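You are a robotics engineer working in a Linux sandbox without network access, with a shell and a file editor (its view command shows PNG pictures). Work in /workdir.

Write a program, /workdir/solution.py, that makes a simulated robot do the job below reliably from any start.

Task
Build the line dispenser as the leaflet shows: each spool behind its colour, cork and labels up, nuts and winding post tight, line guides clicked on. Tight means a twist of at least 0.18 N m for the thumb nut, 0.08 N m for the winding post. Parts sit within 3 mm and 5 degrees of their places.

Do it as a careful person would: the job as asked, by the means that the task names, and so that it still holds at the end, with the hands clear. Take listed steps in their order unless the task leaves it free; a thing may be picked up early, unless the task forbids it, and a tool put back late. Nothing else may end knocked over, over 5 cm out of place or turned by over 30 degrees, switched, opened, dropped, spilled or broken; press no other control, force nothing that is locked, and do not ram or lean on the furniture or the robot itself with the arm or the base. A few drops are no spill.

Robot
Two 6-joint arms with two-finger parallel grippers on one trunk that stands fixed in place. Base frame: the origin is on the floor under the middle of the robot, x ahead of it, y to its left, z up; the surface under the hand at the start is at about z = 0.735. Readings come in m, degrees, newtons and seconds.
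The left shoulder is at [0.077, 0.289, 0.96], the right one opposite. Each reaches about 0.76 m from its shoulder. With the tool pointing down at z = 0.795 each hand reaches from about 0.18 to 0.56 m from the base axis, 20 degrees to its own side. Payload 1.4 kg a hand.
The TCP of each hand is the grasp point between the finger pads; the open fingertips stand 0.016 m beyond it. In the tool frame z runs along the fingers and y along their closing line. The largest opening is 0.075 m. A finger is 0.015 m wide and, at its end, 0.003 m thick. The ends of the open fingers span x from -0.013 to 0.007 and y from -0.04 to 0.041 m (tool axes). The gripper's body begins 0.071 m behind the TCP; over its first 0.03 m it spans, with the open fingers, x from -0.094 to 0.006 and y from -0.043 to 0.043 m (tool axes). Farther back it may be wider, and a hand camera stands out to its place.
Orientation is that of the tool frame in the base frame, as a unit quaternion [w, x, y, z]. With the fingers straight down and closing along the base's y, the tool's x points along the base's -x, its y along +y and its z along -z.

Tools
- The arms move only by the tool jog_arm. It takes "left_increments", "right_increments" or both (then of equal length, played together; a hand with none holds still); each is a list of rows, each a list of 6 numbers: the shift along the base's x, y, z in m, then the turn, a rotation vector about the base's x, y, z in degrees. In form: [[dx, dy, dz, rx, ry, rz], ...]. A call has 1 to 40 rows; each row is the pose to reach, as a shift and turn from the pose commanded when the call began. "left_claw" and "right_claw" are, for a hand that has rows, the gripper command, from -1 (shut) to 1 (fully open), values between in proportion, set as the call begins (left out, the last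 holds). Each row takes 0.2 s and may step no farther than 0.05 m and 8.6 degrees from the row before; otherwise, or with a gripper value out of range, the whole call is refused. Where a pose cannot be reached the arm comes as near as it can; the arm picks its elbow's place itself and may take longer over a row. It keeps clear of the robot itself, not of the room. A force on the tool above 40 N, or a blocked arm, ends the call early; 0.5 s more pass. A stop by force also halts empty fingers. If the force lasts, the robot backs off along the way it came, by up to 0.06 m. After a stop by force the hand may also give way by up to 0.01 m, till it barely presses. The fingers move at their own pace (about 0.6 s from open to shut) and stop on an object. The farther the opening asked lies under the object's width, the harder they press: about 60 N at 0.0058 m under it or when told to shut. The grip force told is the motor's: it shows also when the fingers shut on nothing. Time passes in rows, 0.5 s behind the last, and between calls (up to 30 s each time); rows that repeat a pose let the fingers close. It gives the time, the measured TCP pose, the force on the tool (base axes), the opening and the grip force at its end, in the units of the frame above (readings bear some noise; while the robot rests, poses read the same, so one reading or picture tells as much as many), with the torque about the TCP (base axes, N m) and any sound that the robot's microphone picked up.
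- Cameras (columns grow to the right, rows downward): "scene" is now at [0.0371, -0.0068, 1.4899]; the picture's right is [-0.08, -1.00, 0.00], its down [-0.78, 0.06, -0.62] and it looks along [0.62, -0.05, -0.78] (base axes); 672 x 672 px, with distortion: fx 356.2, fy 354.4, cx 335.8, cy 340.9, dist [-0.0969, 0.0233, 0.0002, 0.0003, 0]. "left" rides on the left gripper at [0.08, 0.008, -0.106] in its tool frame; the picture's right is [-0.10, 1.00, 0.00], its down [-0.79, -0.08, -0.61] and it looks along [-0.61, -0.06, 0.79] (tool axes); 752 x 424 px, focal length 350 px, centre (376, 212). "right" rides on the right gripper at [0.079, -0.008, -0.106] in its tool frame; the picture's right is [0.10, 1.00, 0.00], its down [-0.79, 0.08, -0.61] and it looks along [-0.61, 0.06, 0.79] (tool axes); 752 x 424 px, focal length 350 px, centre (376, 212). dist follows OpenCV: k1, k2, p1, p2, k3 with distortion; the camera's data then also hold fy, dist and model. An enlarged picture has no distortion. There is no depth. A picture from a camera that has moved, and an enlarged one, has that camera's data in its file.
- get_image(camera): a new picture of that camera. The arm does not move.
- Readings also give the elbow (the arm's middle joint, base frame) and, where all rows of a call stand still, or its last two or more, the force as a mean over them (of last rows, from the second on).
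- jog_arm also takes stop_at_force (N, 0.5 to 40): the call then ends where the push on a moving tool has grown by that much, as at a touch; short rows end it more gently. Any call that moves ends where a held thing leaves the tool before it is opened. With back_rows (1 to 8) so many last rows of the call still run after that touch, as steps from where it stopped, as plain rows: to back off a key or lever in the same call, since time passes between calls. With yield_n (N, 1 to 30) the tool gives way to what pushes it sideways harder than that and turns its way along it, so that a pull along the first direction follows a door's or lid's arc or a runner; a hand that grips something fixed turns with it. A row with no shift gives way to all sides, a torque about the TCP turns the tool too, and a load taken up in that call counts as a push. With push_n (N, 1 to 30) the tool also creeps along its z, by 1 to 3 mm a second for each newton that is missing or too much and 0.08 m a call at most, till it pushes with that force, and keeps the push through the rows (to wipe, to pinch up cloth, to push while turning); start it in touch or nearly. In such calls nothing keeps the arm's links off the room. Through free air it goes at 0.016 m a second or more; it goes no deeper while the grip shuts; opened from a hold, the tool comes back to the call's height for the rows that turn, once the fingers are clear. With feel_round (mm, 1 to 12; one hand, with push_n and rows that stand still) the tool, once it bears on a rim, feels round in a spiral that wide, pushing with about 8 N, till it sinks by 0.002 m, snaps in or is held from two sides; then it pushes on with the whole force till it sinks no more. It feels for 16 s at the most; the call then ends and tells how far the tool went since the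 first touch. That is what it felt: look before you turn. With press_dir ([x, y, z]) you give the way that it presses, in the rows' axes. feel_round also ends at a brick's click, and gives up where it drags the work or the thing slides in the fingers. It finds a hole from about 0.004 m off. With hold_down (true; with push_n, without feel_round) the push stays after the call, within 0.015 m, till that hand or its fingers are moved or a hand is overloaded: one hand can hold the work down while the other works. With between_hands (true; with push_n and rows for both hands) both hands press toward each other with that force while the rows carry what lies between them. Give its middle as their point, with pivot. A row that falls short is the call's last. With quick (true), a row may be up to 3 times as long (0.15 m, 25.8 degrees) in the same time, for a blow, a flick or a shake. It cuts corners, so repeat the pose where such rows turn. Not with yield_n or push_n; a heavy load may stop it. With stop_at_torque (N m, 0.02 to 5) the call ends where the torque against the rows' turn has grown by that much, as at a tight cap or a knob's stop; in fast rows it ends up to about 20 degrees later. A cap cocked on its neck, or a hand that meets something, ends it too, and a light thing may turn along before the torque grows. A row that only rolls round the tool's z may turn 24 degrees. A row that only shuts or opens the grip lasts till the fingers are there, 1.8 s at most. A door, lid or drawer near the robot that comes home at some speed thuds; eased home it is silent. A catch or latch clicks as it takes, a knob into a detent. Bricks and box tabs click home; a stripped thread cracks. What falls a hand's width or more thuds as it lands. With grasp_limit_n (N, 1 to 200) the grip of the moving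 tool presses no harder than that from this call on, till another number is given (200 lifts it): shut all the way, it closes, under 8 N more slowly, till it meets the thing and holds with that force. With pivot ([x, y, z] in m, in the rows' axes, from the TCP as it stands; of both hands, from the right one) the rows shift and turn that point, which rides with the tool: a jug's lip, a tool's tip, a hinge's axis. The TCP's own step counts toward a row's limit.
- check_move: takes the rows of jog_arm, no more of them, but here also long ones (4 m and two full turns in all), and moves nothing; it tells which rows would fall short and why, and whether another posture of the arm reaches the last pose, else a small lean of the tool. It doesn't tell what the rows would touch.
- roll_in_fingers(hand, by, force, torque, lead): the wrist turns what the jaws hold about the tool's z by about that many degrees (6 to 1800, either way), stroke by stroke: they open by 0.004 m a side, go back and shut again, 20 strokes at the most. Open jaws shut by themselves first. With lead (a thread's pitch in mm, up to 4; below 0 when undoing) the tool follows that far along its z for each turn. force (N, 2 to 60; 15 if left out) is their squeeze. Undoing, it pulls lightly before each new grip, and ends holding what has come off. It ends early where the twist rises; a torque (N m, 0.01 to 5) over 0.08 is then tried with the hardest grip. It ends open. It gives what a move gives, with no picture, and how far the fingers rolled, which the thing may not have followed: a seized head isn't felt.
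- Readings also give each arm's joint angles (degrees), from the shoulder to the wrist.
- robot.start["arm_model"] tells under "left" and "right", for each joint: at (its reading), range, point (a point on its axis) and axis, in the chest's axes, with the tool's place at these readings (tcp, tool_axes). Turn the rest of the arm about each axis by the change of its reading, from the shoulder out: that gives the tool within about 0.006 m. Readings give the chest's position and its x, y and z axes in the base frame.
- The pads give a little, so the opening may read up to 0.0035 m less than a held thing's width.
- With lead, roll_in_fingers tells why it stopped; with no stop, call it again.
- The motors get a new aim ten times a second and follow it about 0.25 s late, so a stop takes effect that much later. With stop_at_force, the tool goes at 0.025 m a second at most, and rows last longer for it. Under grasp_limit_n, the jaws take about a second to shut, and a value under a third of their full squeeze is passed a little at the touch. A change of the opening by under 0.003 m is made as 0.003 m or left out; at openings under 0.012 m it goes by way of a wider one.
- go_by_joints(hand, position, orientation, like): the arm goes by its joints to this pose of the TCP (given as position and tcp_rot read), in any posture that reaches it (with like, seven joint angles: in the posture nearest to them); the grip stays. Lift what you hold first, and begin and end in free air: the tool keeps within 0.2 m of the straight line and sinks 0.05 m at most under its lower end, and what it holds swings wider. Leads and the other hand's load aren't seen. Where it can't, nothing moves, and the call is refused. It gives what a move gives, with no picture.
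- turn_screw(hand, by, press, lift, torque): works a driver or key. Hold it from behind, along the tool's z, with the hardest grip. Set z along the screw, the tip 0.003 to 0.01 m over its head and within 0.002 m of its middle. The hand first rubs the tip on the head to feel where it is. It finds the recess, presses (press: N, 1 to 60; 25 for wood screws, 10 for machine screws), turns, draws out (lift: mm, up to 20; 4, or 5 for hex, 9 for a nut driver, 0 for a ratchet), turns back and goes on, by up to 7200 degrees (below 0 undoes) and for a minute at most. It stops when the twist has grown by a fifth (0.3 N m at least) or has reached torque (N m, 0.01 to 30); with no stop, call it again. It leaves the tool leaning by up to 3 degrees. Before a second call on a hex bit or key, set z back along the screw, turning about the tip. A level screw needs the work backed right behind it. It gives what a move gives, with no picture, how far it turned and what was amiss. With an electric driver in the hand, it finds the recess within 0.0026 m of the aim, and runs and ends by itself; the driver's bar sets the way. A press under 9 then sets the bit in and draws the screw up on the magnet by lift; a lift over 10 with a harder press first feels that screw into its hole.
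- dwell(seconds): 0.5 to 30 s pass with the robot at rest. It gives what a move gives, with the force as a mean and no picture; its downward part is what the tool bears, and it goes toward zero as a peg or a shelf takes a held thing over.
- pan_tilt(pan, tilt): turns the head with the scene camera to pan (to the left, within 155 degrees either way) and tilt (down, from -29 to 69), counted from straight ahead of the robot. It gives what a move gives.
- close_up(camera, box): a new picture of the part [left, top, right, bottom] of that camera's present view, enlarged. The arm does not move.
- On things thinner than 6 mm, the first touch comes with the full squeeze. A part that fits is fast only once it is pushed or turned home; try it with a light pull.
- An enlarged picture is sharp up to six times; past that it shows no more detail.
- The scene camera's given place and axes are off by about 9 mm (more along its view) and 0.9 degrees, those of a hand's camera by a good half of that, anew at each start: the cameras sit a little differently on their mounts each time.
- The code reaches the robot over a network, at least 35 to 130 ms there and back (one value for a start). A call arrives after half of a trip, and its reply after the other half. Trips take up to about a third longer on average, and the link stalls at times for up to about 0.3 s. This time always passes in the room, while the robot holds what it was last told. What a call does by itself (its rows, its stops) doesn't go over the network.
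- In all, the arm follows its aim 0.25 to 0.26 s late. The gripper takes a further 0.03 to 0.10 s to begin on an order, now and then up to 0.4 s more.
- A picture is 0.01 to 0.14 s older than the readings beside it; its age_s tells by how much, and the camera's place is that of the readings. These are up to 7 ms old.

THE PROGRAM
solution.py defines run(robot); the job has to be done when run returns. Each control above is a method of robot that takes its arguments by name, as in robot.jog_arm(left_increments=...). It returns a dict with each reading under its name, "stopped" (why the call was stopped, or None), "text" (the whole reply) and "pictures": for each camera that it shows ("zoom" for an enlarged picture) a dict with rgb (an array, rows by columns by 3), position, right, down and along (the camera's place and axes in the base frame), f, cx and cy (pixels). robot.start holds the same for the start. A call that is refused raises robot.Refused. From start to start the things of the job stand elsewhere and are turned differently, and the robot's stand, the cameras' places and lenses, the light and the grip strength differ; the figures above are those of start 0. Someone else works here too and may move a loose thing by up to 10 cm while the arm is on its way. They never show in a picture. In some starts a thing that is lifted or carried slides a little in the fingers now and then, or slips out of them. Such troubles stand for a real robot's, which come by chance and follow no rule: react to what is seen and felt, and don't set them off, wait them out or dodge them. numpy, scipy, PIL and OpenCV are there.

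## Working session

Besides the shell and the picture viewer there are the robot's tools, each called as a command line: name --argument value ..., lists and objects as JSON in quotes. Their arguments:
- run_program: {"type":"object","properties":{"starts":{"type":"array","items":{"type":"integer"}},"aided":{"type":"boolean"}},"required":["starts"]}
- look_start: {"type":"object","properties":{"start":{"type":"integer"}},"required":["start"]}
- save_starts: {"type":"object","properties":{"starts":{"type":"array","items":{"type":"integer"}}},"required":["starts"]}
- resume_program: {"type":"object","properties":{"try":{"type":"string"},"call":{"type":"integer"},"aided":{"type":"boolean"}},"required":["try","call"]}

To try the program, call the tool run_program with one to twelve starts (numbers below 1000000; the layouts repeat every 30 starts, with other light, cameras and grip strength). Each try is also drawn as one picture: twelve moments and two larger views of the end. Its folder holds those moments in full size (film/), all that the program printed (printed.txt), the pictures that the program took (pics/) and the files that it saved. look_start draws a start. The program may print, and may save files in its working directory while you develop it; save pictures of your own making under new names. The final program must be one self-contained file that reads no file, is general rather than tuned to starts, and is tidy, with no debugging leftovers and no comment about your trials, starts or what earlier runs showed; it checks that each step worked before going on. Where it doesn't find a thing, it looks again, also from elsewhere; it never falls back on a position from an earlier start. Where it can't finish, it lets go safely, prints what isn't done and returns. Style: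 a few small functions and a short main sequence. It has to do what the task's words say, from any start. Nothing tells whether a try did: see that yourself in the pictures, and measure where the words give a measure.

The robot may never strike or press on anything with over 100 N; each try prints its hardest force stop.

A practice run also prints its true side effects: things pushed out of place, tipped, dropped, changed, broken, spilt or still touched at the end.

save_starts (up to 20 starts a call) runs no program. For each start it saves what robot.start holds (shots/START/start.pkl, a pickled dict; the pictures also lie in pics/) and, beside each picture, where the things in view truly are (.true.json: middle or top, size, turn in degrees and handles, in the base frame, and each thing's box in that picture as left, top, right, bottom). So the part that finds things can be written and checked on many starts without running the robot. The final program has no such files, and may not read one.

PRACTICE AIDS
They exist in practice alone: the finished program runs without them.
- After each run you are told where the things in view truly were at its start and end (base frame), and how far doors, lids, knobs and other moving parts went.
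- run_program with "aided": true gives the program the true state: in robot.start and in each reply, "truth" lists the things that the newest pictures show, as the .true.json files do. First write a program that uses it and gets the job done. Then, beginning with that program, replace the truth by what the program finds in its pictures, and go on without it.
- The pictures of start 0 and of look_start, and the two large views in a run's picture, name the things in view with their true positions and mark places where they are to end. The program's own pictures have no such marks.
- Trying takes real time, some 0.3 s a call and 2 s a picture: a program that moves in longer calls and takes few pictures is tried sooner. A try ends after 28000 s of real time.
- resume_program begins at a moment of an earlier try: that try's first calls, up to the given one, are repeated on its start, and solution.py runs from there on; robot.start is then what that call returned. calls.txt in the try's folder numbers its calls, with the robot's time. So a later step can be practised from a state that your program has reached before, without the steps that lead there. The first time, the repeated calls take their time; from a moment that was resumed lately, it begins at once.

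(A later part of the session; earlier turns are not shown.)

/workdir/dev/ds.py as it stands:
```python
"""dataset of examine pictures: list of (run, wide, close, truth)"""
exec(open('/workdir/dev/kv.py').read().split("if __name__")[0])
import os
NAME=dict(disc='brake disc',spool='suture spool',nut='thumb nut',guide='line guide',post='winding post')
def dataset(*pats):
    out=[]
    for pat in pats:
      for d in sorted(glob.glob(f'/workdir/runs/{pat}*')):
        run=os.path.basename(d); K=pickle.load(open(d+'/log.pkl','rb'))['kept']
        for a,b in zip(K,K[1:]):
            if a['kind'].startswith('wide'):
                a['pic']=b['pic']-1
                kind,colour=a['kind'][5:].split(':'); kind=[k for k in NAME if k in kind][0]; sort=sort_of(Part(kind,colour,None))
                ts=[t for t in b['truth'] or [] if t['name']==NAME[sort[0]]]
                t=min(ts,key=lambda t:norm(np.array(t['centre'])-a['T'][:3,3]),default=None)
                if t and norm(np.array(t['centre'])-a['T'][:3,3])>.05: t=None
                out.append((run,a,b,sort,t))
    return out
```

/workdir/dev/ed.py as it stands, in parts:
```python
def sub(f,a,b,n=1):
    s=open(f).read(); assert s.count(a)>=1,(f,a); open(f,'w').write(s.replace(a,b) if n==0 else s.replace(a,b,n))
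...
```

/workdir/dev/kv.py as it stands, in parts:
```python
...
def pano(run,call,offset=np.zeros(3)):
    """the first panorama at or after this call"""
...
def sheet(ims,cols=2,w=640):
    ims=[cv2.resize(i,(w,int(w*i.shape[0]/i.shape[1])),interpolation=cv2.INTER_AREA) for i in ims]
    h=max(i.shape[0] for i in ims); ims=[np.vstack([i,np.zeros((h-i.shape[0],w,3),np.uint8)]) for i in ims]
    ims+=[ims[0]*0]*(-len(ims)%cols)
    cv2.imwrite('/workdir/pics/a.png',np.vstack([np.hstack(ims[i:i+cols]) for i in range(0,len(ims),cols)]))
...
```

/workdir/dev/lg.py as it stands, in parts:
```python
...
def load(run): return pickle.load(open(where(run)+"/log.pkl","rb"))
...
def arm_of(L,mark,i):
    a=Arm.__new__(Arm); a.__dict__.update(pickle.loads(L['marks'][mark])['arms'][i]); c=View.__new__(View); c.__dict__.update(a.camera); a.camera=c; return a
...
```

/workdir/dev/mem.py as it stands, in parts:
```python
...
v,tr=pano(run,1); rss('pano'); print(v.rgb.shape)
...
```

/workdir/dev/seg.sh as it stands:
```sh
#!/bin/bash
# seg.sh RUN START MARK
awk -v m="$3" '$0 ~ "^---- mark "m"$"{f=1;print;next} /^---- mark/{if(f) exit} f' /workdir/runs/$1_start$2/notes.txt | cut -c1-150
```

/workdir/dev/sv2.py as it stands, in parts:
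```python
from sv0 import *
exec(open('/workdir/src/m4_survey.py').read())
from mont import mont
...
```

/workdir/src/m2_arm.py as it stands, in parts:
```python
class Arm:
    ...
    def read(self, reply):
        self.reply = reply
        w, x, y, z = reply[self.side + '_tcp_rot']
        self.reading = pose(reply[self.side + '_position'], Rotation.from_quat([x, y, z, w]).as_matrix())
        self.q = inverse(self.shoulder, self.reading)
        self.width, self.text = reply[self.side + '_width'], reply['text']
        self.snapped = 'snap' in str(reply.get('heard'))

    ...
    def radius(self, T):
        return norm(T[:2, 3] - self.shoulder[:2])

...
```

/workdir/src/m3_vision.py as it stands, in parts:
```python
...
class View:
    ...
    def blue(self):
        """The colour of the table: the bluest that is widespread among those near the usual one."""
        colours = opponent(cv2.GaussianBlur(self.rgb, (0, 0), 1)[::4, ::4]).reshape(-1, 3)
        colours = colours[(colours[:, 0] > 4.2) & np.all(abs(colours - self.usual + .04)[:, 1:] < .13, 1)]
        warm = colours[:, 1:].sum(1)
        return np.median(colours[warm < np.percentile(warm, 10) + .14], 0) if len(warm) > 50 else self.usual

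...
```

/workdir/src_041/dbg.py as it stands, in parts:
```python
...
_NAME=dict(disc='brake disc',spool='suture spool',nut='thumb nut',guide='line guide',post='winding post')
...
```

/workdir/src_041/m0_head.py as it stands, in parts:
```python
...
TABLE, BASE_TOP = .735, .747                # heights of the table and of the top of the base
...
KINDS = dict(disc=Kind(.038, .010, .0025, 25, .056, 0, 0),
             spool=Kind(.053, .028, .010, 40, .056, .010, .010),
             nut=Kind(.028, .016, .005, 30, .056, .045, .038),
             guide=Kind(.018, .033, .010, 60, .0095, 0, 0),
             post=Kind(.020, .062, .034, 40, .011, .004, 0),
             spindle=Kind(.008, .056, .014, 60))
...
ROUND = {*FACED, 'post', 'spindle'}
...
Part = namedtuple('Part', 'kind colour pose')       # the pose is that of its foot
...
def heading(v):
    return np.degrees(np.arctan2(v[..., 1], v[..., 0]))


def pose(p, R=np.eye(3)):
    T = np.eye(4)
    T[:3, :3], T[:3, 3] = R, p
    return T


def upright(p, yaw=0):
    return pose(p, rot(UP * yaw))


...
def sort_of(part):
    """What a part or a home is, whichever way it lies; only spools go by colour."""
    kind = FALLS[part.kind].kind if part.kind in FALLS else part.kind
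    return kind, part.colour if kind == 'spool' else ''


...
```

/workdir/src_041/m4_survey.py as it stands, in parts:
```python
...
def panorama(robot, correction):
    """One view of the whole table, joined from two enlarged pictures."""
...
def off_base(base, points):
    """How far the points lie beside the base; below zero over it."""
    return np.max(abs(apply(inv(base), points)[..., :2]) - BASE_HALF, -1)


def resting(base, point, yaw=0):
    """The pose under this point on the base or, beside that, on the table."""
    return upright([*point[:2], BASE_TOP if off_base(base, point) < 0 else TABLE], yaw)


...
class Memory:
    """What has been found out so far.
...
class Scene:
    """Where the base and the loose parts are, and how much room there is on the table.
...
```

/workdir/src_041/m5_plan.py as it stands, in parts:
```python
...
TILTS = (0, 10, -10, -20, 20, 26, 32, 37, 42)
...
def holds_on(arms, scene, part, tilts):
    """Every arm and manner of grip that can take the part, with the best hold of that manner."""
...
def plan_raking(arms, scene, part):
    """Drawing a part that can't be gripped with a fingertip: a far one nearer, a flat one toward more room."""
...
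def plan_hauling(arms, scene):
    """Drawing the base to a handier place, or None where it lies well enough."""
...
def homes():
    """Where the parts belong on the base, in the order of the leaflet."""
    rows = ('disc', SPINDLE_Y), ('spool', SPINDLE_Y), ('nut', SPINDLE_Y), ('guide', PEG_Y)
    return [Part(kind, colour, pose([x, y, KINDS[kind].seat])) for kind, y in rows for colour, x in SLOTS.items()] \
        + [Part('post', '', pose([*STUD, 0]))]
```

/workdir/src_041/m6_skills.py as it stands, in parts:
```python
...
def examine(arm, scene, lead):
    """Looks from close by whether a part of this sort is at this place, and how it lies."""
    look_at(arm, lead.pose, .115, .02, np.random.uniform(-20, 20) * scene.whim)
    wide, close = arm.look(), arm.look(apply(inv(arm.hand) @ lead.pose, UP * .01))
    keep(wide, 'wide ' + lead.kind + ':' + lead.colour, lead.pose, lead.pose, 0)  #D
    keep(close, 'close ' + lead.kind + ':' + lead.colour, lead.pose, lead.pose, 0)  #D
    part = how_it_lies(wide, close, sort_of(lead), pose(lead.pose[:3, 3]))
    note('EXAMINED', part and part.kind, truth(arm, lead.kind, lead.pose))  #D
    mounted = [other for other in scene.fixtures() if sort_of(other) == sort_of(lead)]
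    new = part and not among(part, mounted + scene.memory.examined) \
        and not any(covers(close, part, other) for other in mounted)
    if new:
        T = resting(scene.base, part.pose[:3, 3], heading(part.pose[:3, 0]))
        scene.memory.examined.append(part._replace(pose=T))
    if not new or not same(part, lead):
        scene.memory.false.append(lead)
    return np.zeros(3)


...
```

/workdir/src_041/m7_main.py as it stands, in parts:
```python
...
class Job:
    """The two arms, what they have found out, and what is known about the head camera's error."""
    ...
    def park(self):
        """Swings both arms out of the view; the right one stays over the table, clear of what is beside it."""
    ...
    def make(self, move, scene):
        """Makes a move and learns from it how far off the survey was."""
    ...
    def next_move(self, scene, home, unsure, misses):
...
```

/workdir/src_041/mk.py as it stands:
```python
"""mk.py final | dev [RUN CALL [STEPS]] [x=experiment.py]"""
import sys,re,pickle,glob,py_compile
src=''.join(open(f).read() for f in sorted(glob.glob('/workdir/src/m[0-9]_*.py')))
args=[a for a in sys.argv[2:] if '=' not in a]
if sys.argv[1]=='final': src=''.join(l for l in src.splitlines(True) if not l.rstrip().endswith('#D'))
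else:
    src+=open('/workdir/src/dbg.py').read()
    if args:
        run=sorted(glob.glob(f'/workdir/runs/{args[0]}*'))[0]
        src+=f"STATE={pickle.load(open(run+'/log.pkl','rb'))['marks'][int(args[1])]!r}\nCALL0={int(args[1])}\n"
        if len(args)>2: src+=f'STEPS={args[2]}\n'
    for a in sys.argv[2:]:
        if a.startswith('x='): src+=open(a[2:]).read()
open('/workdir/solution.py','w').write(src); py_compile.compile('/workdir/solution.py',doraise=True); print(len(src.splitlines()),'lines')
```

```bash
cd /workdir/src; cat m5_plan.py
```

```text
# ---------------------------------------------------------------- planning

# A move that could be made. blockers: loose parts in its way. zone: the points that it needs free.
Move = namedtuple('Move', 'cost skill details blockers zone')
# A way to hold a part: the hand's pose in the frame of the part, and the part's pose.
Hold = namedtuple('Hold', 'cost grip pose blockers zone')
UPRIGHT_REACH = .21, .445         # how near to its shoulder and how far a hand can work upright
TILTS = (0, 10, -10, -20, 20, 26, 32, 37, 42)
FINGER_END = np.array([[.007, 0, .016], [-.013, 0, .016]])
NOWHERE = np.zeros((0, 3))
TRAILING = .08          # the base turns about its middle as if its weight lay this far out


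def cheapest(options):
    return min(filter(None, options), key=lambda option: option.cost, default=None)


@lru_cache
def gripper(opening):
    """Points on the fingers, the gripper's body, its camera and the wrist, in the tool frame."""
    fingers = [[x, side * (opening / 2 + y), .016 - .081 * t]
               for t in np.linspace(0, 1, 9) for side in (-1, 1) for y in (0, .003 + .023 * t)
               for x in np.linspace(-.013 - .081 * t, .007, int(3 + 8 * t))]
    heels = grid([-.094], (-opening / 2 - .01, opening / 2 + .01), [-.042])
    body = grid(np.linspace(-.094, .006, 9), np.linspace(-.043, .043, 8), (-.071, -.101))
    box = np.linspace(-1, 1, 5)
    camera = grid(box, box, box) * [.024, .03, .024] @ rot([0, 37, 0]) + [.08, 0, -.106]
    wrist = grid((-.03, .03), (-.03, .03)) - TCP
    return np.vstack([fingers, heels, body, camera, wrist])


def opening_for(kind):
    return min(.075, KINDS[kind].width + .02)


def girth(kind, grip):
    """How wide a part is between the pads."""
    return GUIDE_BODY[1] if kind == 'guide' and abs(grip[1, 1]) > .7 else KINDS[kind].width


def grip_on(kind, tilt=0, yaw=0):
    """The hand's pose in the frame of a part that it holds between its pads."""
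    R = facing(yaw, tilt)
    height = KINDS[kind].hold - min(FINGER_END @ R[2])
    contact = .014 if 'spool' in kind else .005 if 'disc' in kind else .008       # from the fingertips
    return pose((R @ [.002, 0, contact - .016]) * [1, 1, 0] + UP * height, R)


@lru_cache
def hull(kind):
    """Points round the rims of a part."""
    if kind in FALLS:
        return apply(lie(kind), hull(FALLS[kind].kind))
    profile = np.divide(PROFILES[kind], 1e3)
    return np.vstack([rot(UP * a) @ [radius, 0, z] for a in range(0, 360, 45) for radius, z in profile])


def tipping(kind, tilt, yaw, angle):
    """A grip for raising a part's end toward x by this angle, and the part's pose when it has been."""
    grip, tipped = grip_on(kind, tilt, yaw), pose(0, rot([0, -angle, 0]))
    tipped[2, 3] = -apply(tipped, hull(kind))[:, 2].min()
    lack = max(0, .003 - apply(tipped @ grip, FINGER_END)[:, 2].min())
    return pose(lack * tipped[2, :3] * [1, 1, 0]) @ grip, tipped


def headroom(points, parts):
    """By how much the points have to be raised to pass well over the table and over the parts near them."""
    floor = np.full(len(points), TABLE + .03)
    for part in parts:
        width, height = KINDS[part.kind][:2]
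        near = norm(points[:, :2] - part.pose[:2, 3], axis=1) < width / 2 + .02
        floor[near] = np.maximum(floor[near], part.pose[2, 3] + height + .02)
    return np.max(floor - points[:, 2])


def gaps(points, parts):
    """How near the points come to each part, from the side or from above."""
    sizes = np.reshape([KINDS[part.kind][:2] for part in parts], (-1, 2))
    d = points[:, None] - np.reshape([part.pose[:3, 3] for part in parts], (-1, 3))
    return np.maximum(norm(d[..., :2], axis=-1) - sizes[:, 0] / 2, d[..., 2] - sizes[:, 1]).min(0, initial=1)


def crowding(scene, points, own, fixed=None):
    """What it costs to have the gripper at these points, and the loose parts that are in its way."""
    if points[:, 0].min() < TRUNK:
        return np.inf, []
    points = points[points[:, 2] < .83]
    floor = np.where(off_base(scene.base, points) < .003, BASE_TOP, TABLE)
    floor[(scene.room(points) < .005) & (norm(points - own[:3, 3], axis=1) > .07)] = TABLE + .025
    fixed, loose = ([part for part in parts if norm(part.pose[:3, 3] - own[:3, 3]) > .002]
                    for parts in (scene.fixtures() if fixed is None else fixed, scene.parts))
    near_fixed, near_loose = gaps(points, fixed), gaps(points, loose)
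    if np.any(points[:, 2] < floor) or np.any(near_fixed < .001):
        return np.inf, []
    blockers = [part for part, gap in zip(loose, near_loose) if gap < .004]
    return np.sum(np.clip(1 - np.r_[near_fixed, near_loose] / .015, 0, 1)) + 3 * len(blockers), blockers


def best_hold(arm, scene, kind, T, grip, pin=False, free=False):
    """The best of the ways in which the hand can be round a part at T, loose or on its pin, or None.

    With free, the part may be turned any way.
    """
    azimuth, size, across = arm.azimuth(T), KINDS[kind], heading(-grip[:3, 0])
    shape = gripper(girth(kind, grip) + .008 if pin else opening_for(kind))
    margin = pose(rot(UP * azimuth) @ [scene.reserve, 0, max(.03, size.pin - size.seat + .006 if pin else 0)])
    yaws = azimuth - across + np.array([0, 20, -20, 40, -40, 65, -65, 90, -90]) if free or kind in ROUND \
        else heading(T[:3, 0]) + np.array([0, 180] if kind == 'guide' else [0])
    holds = []
    for yaw in yaws:
        hand = upright(T[:3, 3], yaw) @ grip
        slack = arm.slack(margin @ hand)
        if slack > 0 and arm.slack(hand) > 0:
            points = apply(hand, shape)
            cost, blockers = crowding(scene, points, T)
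            if norm(points[:, :2] - arm.other.hand[:2, 3], axis=1).min() < .125:
                continue
            cost += 4 * np.arccos(min(1, -grip[2, 2])) + abs(wrap(yaw + across - azimuth)) / 150 \
                + max(0, 1 - slack / 8) + scene.whim * np.random.random()
            if cost < np.inf:
                holds.append(Hold(cost, grip, upright(T[:3, 3], yaw), blockers, points[points[:, 2] < .8]))
    return cheapest(holds)


def holds_on(arms, scene, part, tilts):
    """Every arm and manner of grip that can take the part, with the best hold of that manner."""
    for arm in arms:
        for tilt in tilts:
            for across in (0,) if part.kind in ROUND else (0, 90) if part.kind == 'guide' else (0, 180):
                hold = best_hold(arm, scene, part.kind, part.pose, grip_on(part.kind, tilt, across))
                if hold:
                    yield arm, hold


def plan_mounting(arms, scene, part, home):
    """Taking the part straight to its home, which is given in the frame of the base."""
    moves = []
    for arm, source in holds_on(arms, scene, part, (0, 5, 10, 15)):
        target = best_hold(arm, scene, part.kind, scene.base @ home.pose, source.grip, pin=True)
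        if target:
            moves.append(Move(source.cost + target.cost, mount,
                              (arm, part._replace(pose=source.pose), source.grip,
                               home._replace(pose=inv(scene.base) @ target.pose)),
                              source.blockers + target.blockers, np.vstack([source.zone, target.zone])))
    return cheapest(moves)


def free_spots(scene, part, zone):
    """Places on the bare table for the part, those that are near it, roomy and handy for an arm first."""
    spots = FIELD[::5, ::5].reshape(-1, 3)
    reach = norm((spots[:, None] - SHOULDERS)[..., :2], axis=-1).min(1)
    taken = np.vstack([zone] + [other.pose[:3, 3] for other in scene.parts])
    room = np.min([scene.room(spots), off_base(scene.base, spots), spots[:, 0] - TRUNK - .02,
                   KDTree(taken[:, :2]).query(spots[:, :2])[0] - .02], 0)
    cost = norm(spots - part.pose[:3, 3], axis=1) + 6 * np.maximum(0, .065 - room) \
        + 3 * np.maximum(0, reach - .42) + 4 * np.maximum(0, TRUNK + .12 - spots[:, 0])
    order = np.argsort(cost)
    return spots[order[((room > KINDS[part.kind].width / 2 + .022) & (abs(reach - .36) < .12))[order]]]


def plan_shifting(arms, scene, part, zone=NOWHERE, then=None):
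    """Setting the part down outside the zone; with then, where that finds a move for it."""
    for arm, source in sorted(holds_on(arms, scene, part, TILTS), key=lambda entry: entry[1].cost)[:4]:
        for spot in free_spots(scene, part, zone):
            for turn in (0,) if part.kind in ROUND else (0, 45, -45, 90, -90, 180):
                T = upright(spot, arm.azimuth(pose(spot)) + turn)
                target = best_hold(arm, scene, part.kind, T, source.grip)
                if target and not target.blockers and (not then or then(part._replace(pose=target.pose))):
                    return Move(source.cost + 3, shift_part, (arm, part._replace(pose=source.pose), source.grip,
                                                              target.pose), source.blockers, source.zone)
    return None


def plan_righting(arms, scene, part):
    """Turning a fallen part upright, or an overturned one onto its rim; a few degrees it falls by itself."""
    tip, spots, moves = FALLS[part.kind].tip, free_spots(scene, part, NOWHERE)[::3], []
    needed = tip if tip <= 110 else tip - 90
    for arm, angle, sign in product(arms, (needed, needed - 7, needed - 14), (1, -1)):
        for lean in {42, 36} if angle > 55 else {0, angle // 2, min(angle, 40)}:
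            grip, tipped = tipping(part.kind, sign * lean, 180 * (sign > 0), angle)
            source = angle - lean < 56 and best_hold(arm, scene, part.kind, part.pose, grip)
            targets = (best_hold(arm, scene, part.kind, pose(spot), tipped @ grip, free=True) for spot in spots)
            target = source and next((hold for hold in targets if hold and not hold.blockers), None)
            if target:
                cost = source.cost + target.cost + (needed - angle) / 4 + 5 * norm((target.pose - part.pose)[:2, 3])
                moves.append(Move(cost + 10, turn_up, (arm, part._replace(pose=source.pose), grip,
                                                       target.pose @ tipped), source.blockers, source.zone))
    return cheapest(moves)


def rake_on(arm, part, tilt, roll):
    """The pose of the shut hand with its tip on the middle of a part's top."""
    R = facing(arm.azimuth(part.pose), tilt) @ rot(UP * roll)
    return pose(apply(part.pose, UP * KINDS[part.kind].height) - R @ [-.003, .005 * np.sin(np.radians(roll)), .015], R)


def plan_raking(arms, scene, part):
    """Drawing a part that can't be gripped with a fingertip: a far one nearer, a flat one toward more room."""
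    arm, at, moves = min(arms, key=lambda arm: arm.radius(part.pose)), part.pose[:3, 3], []
    if arm.radius(part.pose) > .6:
        pull = rot(UP * arm.azimuth(part.pose))[:, 0] * min(-.03, .615 - arm.radius(part.pose))
        tilts, rolls = (48, 52, 56, 60), (90, -90)
    elif part.kind in ('guide', 'post'):
        return None
    else:
        others = [other for other in scene.fixtures() + scene.parts if norm(other.pose[:3, 3] - at) > .002]

        def room(pull):
            way = at + np.outer((.4, .7, 1), pull)
            walls = np.minimum(abs(scene.room(way)), abs(off_base(scene.base, way)))
            return np.minimum(walls, gaps(way, others).min(initial=.05)).sum() + scene.whim * np.random.random() / 100

        pull = max((rot(UP * a)[:, 0] * .035 for a in range(0, 360, 20)), key=room)
        tilts, rolls = (-15, 10, 30, 48), range(-100, 101, 25)
    for tilt, roll in product(tilts, rolls):
        hand = rake_on(arm, part, tilt, roll)
        points = np.vstack([apply(hand, gripper(.004)) + pull * t for t in (0, .33, .67, 1)])
        cost, blockers = crowding(scene, points, part.pose)
        cost += abs(tilt) / 15 + 8 + 20 * (arm.slack(pose(-.012 * unit(pull)) @ hand) < -5) * (70 - tilt)
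        if cost < np.inf:
            moves.append(Move(cost, rake, (arm, part, tilt, roll, pull), blockers, points[points[:, 2] < .8]))
    return cheapest(moves)


def awkwardness(base, margin=0):
    """How far the pins of the base lie from where a hand can work upright, and how many hand-overs it takes."""
    pins = apply(base, [(x, y, 0) for y in (PEG_Y, SPINDLE_Y) for x in SLOTS.values()] + [(*STUD, 0)])
    reach = norm((pins[:, None] - SHOULDERS)[..., :2], axis=-1)
    beyond = np.max([UPRIGHT_REACH[0] - reach.min(1), reach.min(1) - UPRIGHT_REACH[1], TRUNK + .11 - pins[:, 0]], 0)
    far = np.r_[reach[3:6, 0] - .5, reach[3:6, 0] - .5, reach[3:6, 1] - .5, reach[[0, 1, 2, 6], 1] - .46]
    return np.maximum(0, beyond + margin), np.clip(far / .04, 0, 1).sum()


def drawn(base, handle, d):
    """The pose of the base after its point handle has been drawn by the short way d."""
    lever = base[:3, :3] @ handle
    turn = np.degrees(np.cross(lever, d)[2] / (TRAILING ** 2 + lever[:2] @ lever[:2]))
    base = upright(0, turn) @ base
    return pose(apply(upright(0, -turn) @ base, handle) + d - base[:3, :3] @ handle, base[:3, :3])


def pulls(arm, scene, handle, hold, direction):
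    """The hauls, longer and longer, that draw the base by this handle in one direction."""
    rim = np.vstack([rectangle(-BASE_HALF, BASE_HALF, .03)[0], grid((-1, 1), (-1, 1)) * [*BASE_HALF, 0]])
    at, least_room = apply(inv(scene.base), handle.pose[:3, 3]), min(.025, scene.room(apply(scene.base, rim)).min())
    loose = [part for part in scene.parts if off_base(scene.base, part.pose[:3, 3]) > 0]
    feet = np.reshape([part.pose[:3, 3] for part in loose], (-1, 3))
    margins = np.minimum([KINDS[part.kind].width / 2 + .025 for part in loose], off_base(scene.base, feet) - .002)
    base, zone, blocked = scene.base, [hold.zone], np.zeros(len(loose), bool)
    for length in np.arange(.02, .37, .02):
        base = drawn(base, at, .02 * direction)
        T = pose(apply(base, at))
        hand = upright(T[:3, 3], heading(hold.pose[:3, 0]) + arm.azimuth(T) - arm.azimuth(hold.pose)) @ hold.grip
        points = apply(hand, gripper(opening_for(handle.kind)))
        nearest, points = points[:, 0].min(), points[points[:, 2] < .82]
        fixed = [part._replace(pose=base @ inv(scene.base) @ part.pose) for part in scene.fixtures()
                 if norm(part.pose[:2, 3] - handle.pose[:2, 3]) > .002]
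        if scene.room(apply(base, rim)).min() < least_room or arm.slack(hand) < 0 or nearest < TRUNK \
                or gaps(points, fixed).min() < .004:
            return
        blocked = blocked | (off_base(base, feet) < margins) | (gaps(points, loose) < .006)
        zone.append(apply(base, rim))
        beyond, handovers = awkwardness(base, .012)
        yield Move(100 * beyond.sum() + handovers / 2 + blocked.sum() + hold.cost / 2 + length * 3 + 1, haul,
                   (arm, handle._replace(pose=hold.pose), hold.grip, np.clip(length, .03, .11) * direction),
                   [part for part, hit in zip(loose, blocked) if hit], np.vstack(zone))


def plan_hauling(arms, scene):
    """Drawing the base to a handier place, or None where it lies well enough."""
    beyond, handovers = awkwardness(scene.base, .012)
    needed = beyond.max() > .02
    if not needed and (scene.memory.mounted or handovers < 5):
        return None
    handles = {part.colour: part for part in scene.fixtures() if part.kind in ('spindle', 'spool', 'nut')}
    moves = []
    for arm in arms:
        for handle in handles.values():
            hold = cheapest(hold for _, hold in holds_on([arm], scene, handle, TILTS[4:]))
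            for angle in range(80, 281, 10) if hold else ():        # pushed away, the base would dig in
                moves += pulls(arm, scene, handle, hold, rot(UP * (arm.azimuth(handle.pose) + angle))[:, 0])
    best = cheapest(moves)
    return best if best and best.cost < 100 * beyond.sum() + handovers / 2 + 2 * needed else None


def plan(arms, scene, home):
    """The next move toward having a part in this home."""
    def direct(part):
        return plan_righting(arms, scene, part) if part.kind in FALLS else plan_mounting(arms, scene, part, home)

    parts = [part for part in scene.parts if sort_of(part) == sort_of(home)]
    stuck = [part for part in parts if part.kind in FALLS and scene.whim > 1 + 8 * np.random.random()]
    move = plan_hauling(arms, scene) or cheapest(plan_raking(arms, scene, part) for part in stuck) \
        or cheapest(map(direct, parts)) \
        or cheapest(plan_shifting(arms, scene, part, then=direct) for part in parts) \
        or cheapest(plan_raking(arms, scene, part) for part in parts)
    zone = NOWHERE
    for _ in range(4):
        if not move or not move.blockers:
            break
        zone = np.vstack([zone, move.zone])
        move = cheapest(plan_shifting(arms, scene, part, zone) or plan_raking(arms, scene, part)
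                        for part in move.blockers)
    if not move or move.blockers:
        raise Miss('there is no way to get at it')
    return move


def homes():
    """Where the parts belong on the base, in the order of the leaflet."""
    rows = ('disc', SPINDLE_Y), ('spool', SPINDLE_Y), ('nut', SPINDLE_Y), ('guide', PEG_Y)
    return [Part(kind, colour, pose([x, y, KINDS[kind].seat])) for kind, y in rows for colour, x in SLOTS.items()] \
        + [Part('post', '', pose([*STUD, 0]))]
```

```bash
cd /workdir/dev; cat > t.py <<'E'
exec(open('/workdir/dev/ds.py').read())
a,_=pano('041_start378',405); b,_=pano('041_start363',370)
sheet([v.rgb[...,::-1].astype(np.uint8) for v in (a,b)],1,1100)
E
python t.py; grep -n "mark 3[0-9][0-9]\|mark 40" ../runs/041_start378/notes.txt | head; bash seg.sh 041 378 346 | cut -c1-200 | head -20; cat mem.py
```

```text
305:---- mark 321
319:---- mark 346
334:---- mark 366
367:---- mark 373
394:---- mark 404
397:---- mark 407
400:---- mark 409
---- mark 346
SCENE -0.74 [366.  -6.] 80.0 12 of 12 offset [ -5.95 -12.58   0.  ] t=650.3 call=349 pics=104
MOVE shift_part right disc  [600. -53.] 25 tilt 32 to [ 460. -220.]
disc score 0.85 91 moved [ 5.28 -1.95 -3.58] [-0.12 -1.38  0.93]
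disc score 0.78 107 moved [-3.31  2.92  1.69] [-0.77 -0.3  -0.78]
  off [ 4.32 -2.77 -1.97] [ 0.23 -0.13  0.71]
disc score 0.84 105 moved [0.07 0.06 0.1 ] [-0.76 -0.28  0.1 ]
  off [ 0.25 -0.02  0.62] [ 0.09 -0.37 -0.06]
  creep [ 0.25 -0.02 23.12]
  creep [-0.35 -0.61 -0.78]
  creep [-0.35 -0.61 -0.78]
  creep [-0.35 -0.61 -0.78]
shut 0.037 [ 0.61 -0.26  0.65]
DROP disc [ 563.59 -113.22  750.16]
MISS DROPPED disc
import resource,time
def rss(s): print(s,resource.getrusage(0).ru_maxrss//1024,'MB',round(time.process_time(),1),'s')
exec(open('/workdir/dev/ds.py').read()); rss('import')
run='039_start300'; L=load(run); rss('log')
v,tr=pano(run,1); rss('pano'); print(v.rgb.shape)
m=Memory(); sc=Scene(v,[sort_of(h) for h in homes()],m,0); rss('scene'); print(len(sc.parts))
arms=[arm_of(L,sorted(L['marks'])[2],i) for i in (0,1)]; arms[0].other,arms[1].other=arms[::-1]
mv=plan(arms,sc,homes()[0]); rss('plan')
run,a,b,sort,t=dataset('039_start302')[0]
print(how_it_lies(view_of(run,a),view_of(run,b),sort,pose(a['T'][:3,3]))[0]); rss('lies')
k=[k for k in load(run)['kept'] if k['kind']=='guide' or k['kind']=='spool'][0]
find_part(view_of(run,k),Part('guide','',k['guess']),.035,(0,-.008,.008),STANDING,least=0); rss('find')
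```

View /workdir/pics/a.png

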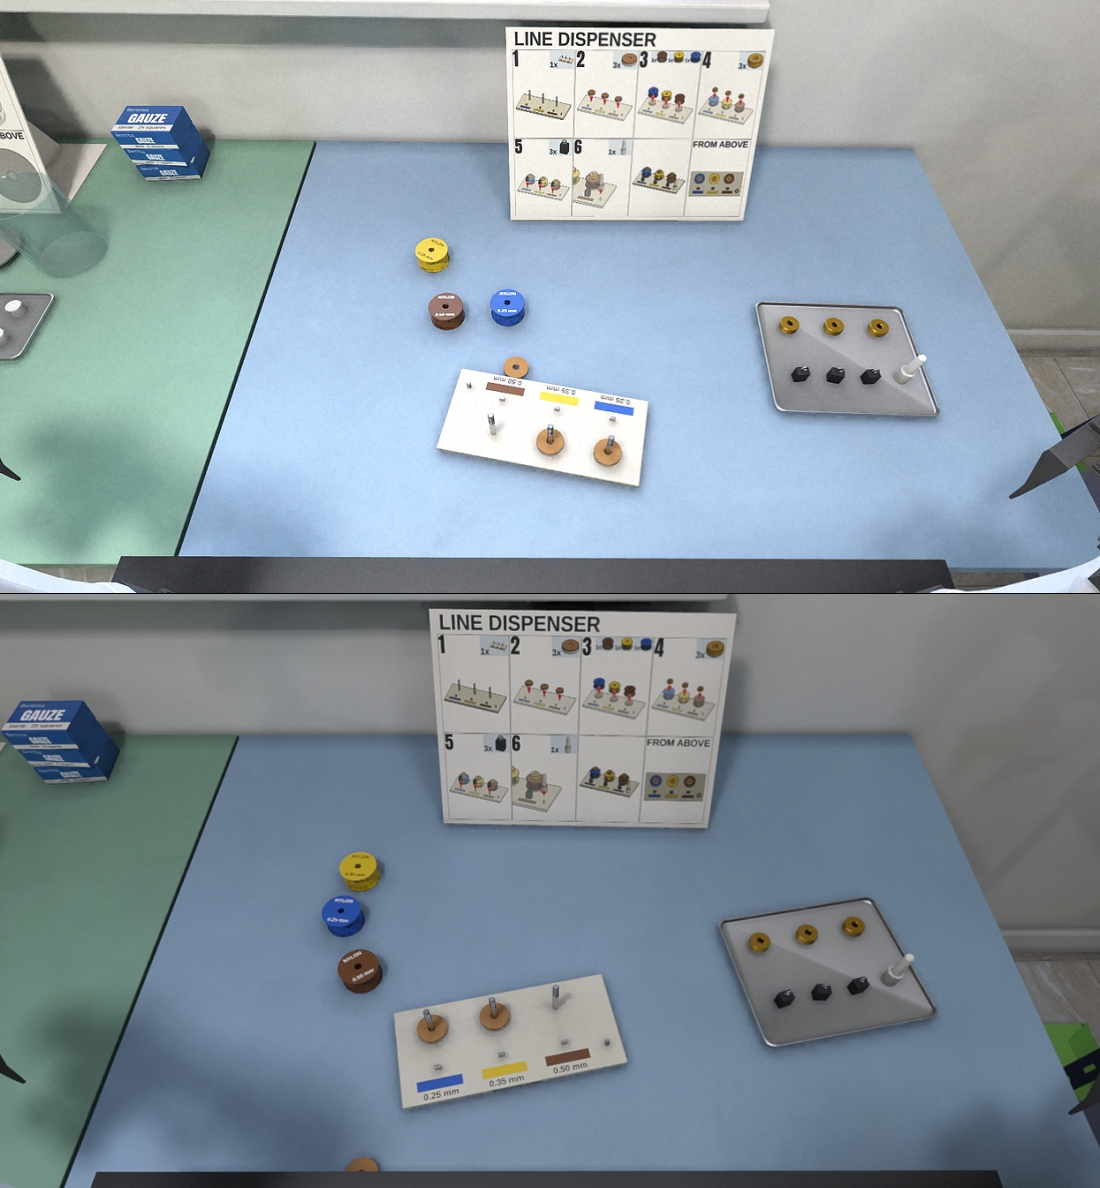

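```bash
cd /workdir/dev; sed -n 330,400p ../runs/041_start378/notes.txt | cut -c1-160 | grep -v "creep\|  off\|  face" | head -50; cat > t.py <<'E'
exec(open('/workdir/dev/ds.py').read())
run='041_start378'; L=load(run); S=pickle.loads(L['marks'][404])
v,tr=pano(run,405,S['job']['offset'])
print([(t['centre'],t['tilt']) for t in tr if t['name']=='brake disc'])
m=Memory(); m.__dict__.update({k:[Part(*p) for p in x] for k,x in S['memory'].items()})
print('mounted',[(p.kind,p.colour) for p in m.mounted],'ex',[(p.kind,p.pose[:3,3]) for p in m.examined])
sc=Scene(v,[sort_of(h) for h in homes()[len(m.mounted):]],m,0)
arms=[arm_of(L,404,i) for i in (0,1)]; arms[0].other,arms[1].other=arms[::-1]
for p in sc.parts:
    if 'disc' in p.kind: print(p.kind,p.pose[:3,3],off_base(sc.base,p.pose[:3,3]),[a.radius(p.pose) for a in arms]); d=p
print('holds',[(a.side,h.cost) for a,h in holds_on(arms,sc,d,TILTS)])
print('rake',plan_raking(arms,sc,d))
print('haul',plan_hauling(arms,sc))
E
python t.py | cut -c1-300
```

```text
shut 0.037 [ 0.61 -0.26  0.65]
DROP disc [ 563.59 -113.22  750.16]
MISS DROPPED disc
---- mark 366
SCENE -0.74 [366.  -6.] 80.0 12 of 12 offset [ -5.95 -12.58   0.  ] t=687.1 call=369 pics=109
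MOVE examine right disc  [ 566. -110.] 0
LIES disc 0.83 24.12 -0.1
EXAMINED disc T [0.568, -0.113, 0.74] tilt 0
---- mark 373
SCENE -0.74 [366.  -6.] 80.0 12 of 12 offset [ -5.95 -12.58   0.  ] t=707.8 call=376 pics=113
MOVE mount right disc  [ 566.1  -112.97] 0 tilt 15 disc yellow [-12.  28.] -54
disc score 0.87 95 moved [ 1.93 -0.8  -0.99] [ 0.03 -0.58  0.07]
disc score 0.76 99 moved [-0.32  3.89 -0.86] [-0.79  0.23  0.01]
disc score 0.74 97 moved [-0.18  0.13 -0.02] [-0.7   0.27 -0.02]
shut 0.0374 [-0.47 -1.42  0.97]
base 179 [367.05  -3.1 ] 79.7 lean [-0.55  1.12] sag -3.7
disc score 0.65 99 moved [ 0.94 -0.05 -0.04] [-0.81 -0.08  0.02]
held [ 0.16 -0.45 19.58] w 0.0374 T [0.337, -0.019, 0.827] tilt 2
base 183 [366.02  -2.65] 79.75 lean [-0.51  1.11] sag -2.63
base 185 [365.76  -2.94] 79.73 lean [-0.52  1.14] sag -2.55
lined T-est [-0.19  1.08  0.25] tilt 0 yaw 47.0
  press 3 h 45.93 xy [-0.8 -0.8]
  press 1 h -0.48 xy [-1.1   0.21]
base 253 [366.81  -3.24] 79.65 lean [-0.55  1.16] sag -3.12
disc score 0.73 87 moved [ 0.14  0.02 -0.35] [ 0.14 -0.68  0.  ]
sits [ 0.04 -0.14 -0.35] T-est [0.34 0.44 0.35] tilt 0 yaw 47.0
---- mark 404
SCENE -0.74 [369.  -3.] 80.0 11 of 11 offset [ -5.24 -10.97   0.  ] t=758.0 call=407 pics=124
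MISS there is no way to get at it
---- mark 407
SCENE -0.74 [369.  -3.] 80.0 11 of 11 offset [ -5.24 -10.97   0.  ] t=758.0 call=409 pics=126
MISS there is no way to get at it
---- mark 409
[([0.325, -0.094, 0.752], 0), ([0.464, 0.036, 0.74], 0), ([0.34, -0.015, 0.752], 0)]
mounted [('disc', 'blue'), ('disc', 'yellow')] ex [('disc', array([0.44, 0.04, 0.73]))]
disc [0.44 0.04 0.73] -0.0001857390350852861 [np.float64(0.46266089686453904), np.float64(0.5112191630160092)]
holds []
rake None
haul None
```

```bash
cd /workdir/dev; sed -n 400,470p ../runs/041_start378/notes.txt | cut -c1-160 | grep -v "creep\|  off\|  face\|^SCENE\|^----" | head -24; cat >> t.py <<'E'
m.examined=[]
sc=Scene(v,[sort_of(h) for h in homes()[len(m.mounted):]],m,0)
for p in sc.parts:
    if 'disc' in p.kind: print(p.kind,p.pose[:3,3],off_base(sc.base,p.pose[:3,3]),[a.radius(p.pose) for a in arms]); d=p
print('holds',[(a.side,h.cost) for a,h in holds_on(arms,sc,d,TILTS)])
print('rake',plan_raking(arms,sc,d) and 1)
print([t for t in tr if t['name']=='dispenser base'], sc.base[:3,3])
E
python t.py | cut -c1-300 | tail -5
```

```text
MISS there is no way to get at it
MOVE mount left disc  [465.  40.] 7 tilt 5 disc brown [68. 28.] -118
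disc score 0.8 85 moved [-2.62 -1.27 -0.82] [ 0.04  0.21 -0.01]
disc score 0.68 90 moved [ 0.44 -0.97 -0.57] [-0.08  1.48  0.02]
MISS something is in the way beside the disc
MOVE inspect left disc brown [68. 28.] 0
base 190 [367.97  -6.38] 78.06 lean [ 0.81 -0.21] sag 1.78
base 189 [366.83  -6.33] 77.89 lean [ 0.93 -0.07] sag 1.66
disc score 0.08 55 moved [-0.2  -0.56 -5.76] [ 0.1  -0.14 -0.  ]
base 202 [366.44  -6.03] 77.93 lean [ 0.95 -0.13] sag 2.47
disc score 0.09 66 moved [-1.07 -0.01 -8.22] [-0.26  0.1  -0.  ]
base 182 [366.45  -4.28] 77.79 lean [ 1.19 -0.15] sag 1.81
disc score 0.0495 63 moved [ 0.23  1.18 -6.52] [-0.36  0.51 -0.02]
base 261 [367.7   -5.08] 77.86 lean [ 1.22 -0.34] sag 0.7
disc score 0.0726 61 moved [-1.24 -0.68 -4.98] [-0.44 -0.27  0.  ]
MOVE examine left disc  [464.  39.] 0
LIES disc 0.67 18.07 0.0048
EXAMINED disc T [0.464, 0.036, 0.74] tilt 0
MOVE mount left disc  [460.83  38.64] -13 tilt 5 disc brown [68. 28.] -99
disc score 0.79 74 moved [ 5.74  0.96 -3.28] [ 0.1   0.4  -0.01]
disc score 0.59 87 moved [-2.61 -1.08  3.94] [ 0.4   1.1  -0.03]
disc score 0.62 85 moved [ 0.28 -0.04 -0.03] [ 0.3   1.04 -0.03]
shut 0.037 [ 0.74 -0.33  2.27]
haul None
disc [0.47 0.04 0.73] 0.02190102447182718 [np.float64(0.4807348541555936), np.float64(0.5294393260799587)]
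holds [('right', np.float64(2.5972807615260405)), ('right', np.float64(3.8279283634642547)), ('right', np.float64(4.176935995691254))]
rake 1
[{'name': 'dispenser base', 'centre': [0.37, -0.009, 0.769], 'size': [0.28, 0.13, 0.068], 'yaw': 79.0, 'tilt': 0, 'foot_top_z': [0.735, 0.803]}] [ 0.37 -0.    0.75]
```

```bash
cd /workdir/dev; sed -n '445,$p' ../runs/041_start378/notes.txt | cut -c1-160 | grep  "^MOVE\|^MISS\|^EXAM\|^DROP\|!!" | uniq -c | head -40;  cat > t.py <<'E'
exec(open('/workdir/dev/ds.py').read())
run='041_start378'; L=load(run); mk=sorted(L['marks'])[-2]; S=pickle.loads(L['marks'][mk])
v,tr=pano(run,mk+1,S['job']['offset'])
print([(t['centre'],t['tilt']) for t in tr if t['name']=='brake disc'])
m=Memory(); m.__dict__.update({k:[Part(*p) for p in x] for k,x in S['memory'].items()})
print('mounted',[(p.kind,p.colour) for p in m.mounted],'ex',[(p.kind,p.pose[:3,3]) for p in m.examined])
sc=Scene(v,[sort_of(h) for h in homes()[len(m.mounted):]],m,0)
arms=[arm_of(L,mk,i) for i in (0,1)]; arms[0].other,arms[1].other=arms[::-1]
for p in sc.parts:
    if 'disc' in p.kind: print(p.kind,p.pose[:3,3],off_base(sc.base,p.pose[:3,3]),[a.radius(p.pose) for a in arms]); d=p
print('holds',[(a.side,h.cost) for a,h in holds_on(arms,sc,d,TILTS)])
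print('rake',plan_raking(arms,sc,d))
sheet([v.rgb[250:600,350:900,::-1].astype(np.uint8)],1,800)
E
python t.py | cut -c1-300
```

```text
      1 EXAMINED disc T [0.464, 0.036, 0.74] tilt 0
      1 MOVE mount left disc  [460.83  38.64] -13 tilt 5 disc brown [68. 28.] -99
      1 DROP disc [442.52  47.61 761.96]
      1 MISS DROPPED disc
      1 MOVE inspect left disc brown [68. 28.] 0
      1 MOVE examine left disc  [454.  49.] 0
      1 EXAMINED disc T [0.446, 0.045, 0.752] tilt 0
      1 MOVE examine left disc  [447.89  66.17] 0
      1 EXAMINED disc T [0.446, 0.045, 0.752] tilt 0
      1 MISS there is no way to get at it
      1 MOVE examine left disc  [454.  49.] 0
      1 EXAMINED disc T [0.446, 0.045, 0.752] tilt 0
      3 MISS there is no way to get at it
      1 MOVE examine left disc  [454.  49.] 0
      1 EXAMINED disc T [0.446, 0.045, 0.752] tilt 0
      3 MISS there is no way to get at it
      1 MOVE examine left disc  [454.  49.] 0
      1 EXAMINED disc T [0.446, 0.045, 0.752] tilt 0
      3 MISS there is no way to get at it
      1 MOVE examine left disc  [454.  49.] 0
      1 EXAMINED disc T [0.446, 0.045, 0.752] tilt 0
      3 MISS there is no way to get at it
      1 MOVE examine left disc  [454.  49.] 0
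      1 EXAMINED disc T [0.446, 0.045, 0.752] tilt 0
      2 MISS there is no way to get at it
[([0.325, -0.094, 0.752], 0), ([0.446, 0.045, 0.752], 0), ([0.34, -0.015, 0.752], 0)]
mounted [('disc', 'blue'), ('disc', 'yellow')] ex [('disc', array([0.45, 0.05, 0.73]))]
disc [0.45 0.05 0.73] 0.003668711186224749 [np.float64(0.4631599200616797), np.float64(0.5207869816079972)]
holds []
rake None
```

View /workdir/pics/a.png

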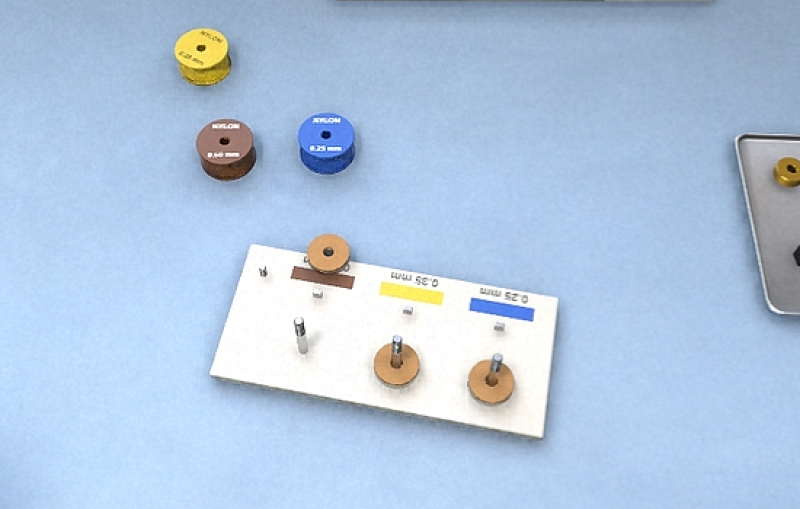

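```bash
cd /workdir/src; cat > ../dev/e.py <<'E'
exec(open('/workdir/dev/ed.py').read())
sub('m4_survey.py','''def resting(base, point, yaw=0):
    """The pose under this point on the base or, beside that, on the table."""
    return upright([*point[:2], BASE_TOP if off_base(base, point) < 0 else TABLE], yaw)''','''def resting(base, point, yaw=0, overhang=0):
    """The pose under this point on the base or, farther beside that than overhang, on the table."""
    return upright([*point[:2], BASE_TOP if off_base(base, point) < overhang else TABLE], yaw)''')
sub('m6_skills.py','''        T = resting(scene.base, part.pose[:3, 3], heading(part.pose[:3, 0]))
        scene.memory.examined''','''        overhang = KINDS[part.kind].width / 4 if part.kind in ROUND else 0
        T = resting(scene.base, part.pose[:3, 3], heading(part.pose[:3, 0]), overhang)
        scene.memory.examined''')
E
python ../dev/e.py; cat > x5.py <<'E'
def _run(robot):
    job=Job(robot); out=[]
    try:
        for k in range(3):
            job.park(); v=panorama(robot,pose(job.offset)); tr=robot.truth
            sc=Scene(v,[sort_of(h) for h in homes()],job.memory,0); job.right_edge=min(job.right_edge,sc.right_edge)
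            err=[min(norm((np.array(t['centre'])-p.pose[:3,3])[:2]) for t in tr if t['name']==_NAME[p.kind]) for p in sc.parts]
            out.append(f'{len(sc.parts)}/{len(sc.leads)} e{max(err)*1e3:.0f}')
            if k<2: job.make(job.next_move(sc,homes()[0],False,0),sc)
        print(v.blue,[a.camera.blue[1:] for a in job.arms],out,[a.lean_doubt<.05 and not np.allclose(a.camera_error,np.eye(4)) for a in job.arms])
    except Miss as m: print('MISS',m,out)
E
python mk.py dev x=x5.py
```

```text
1860 lines
```

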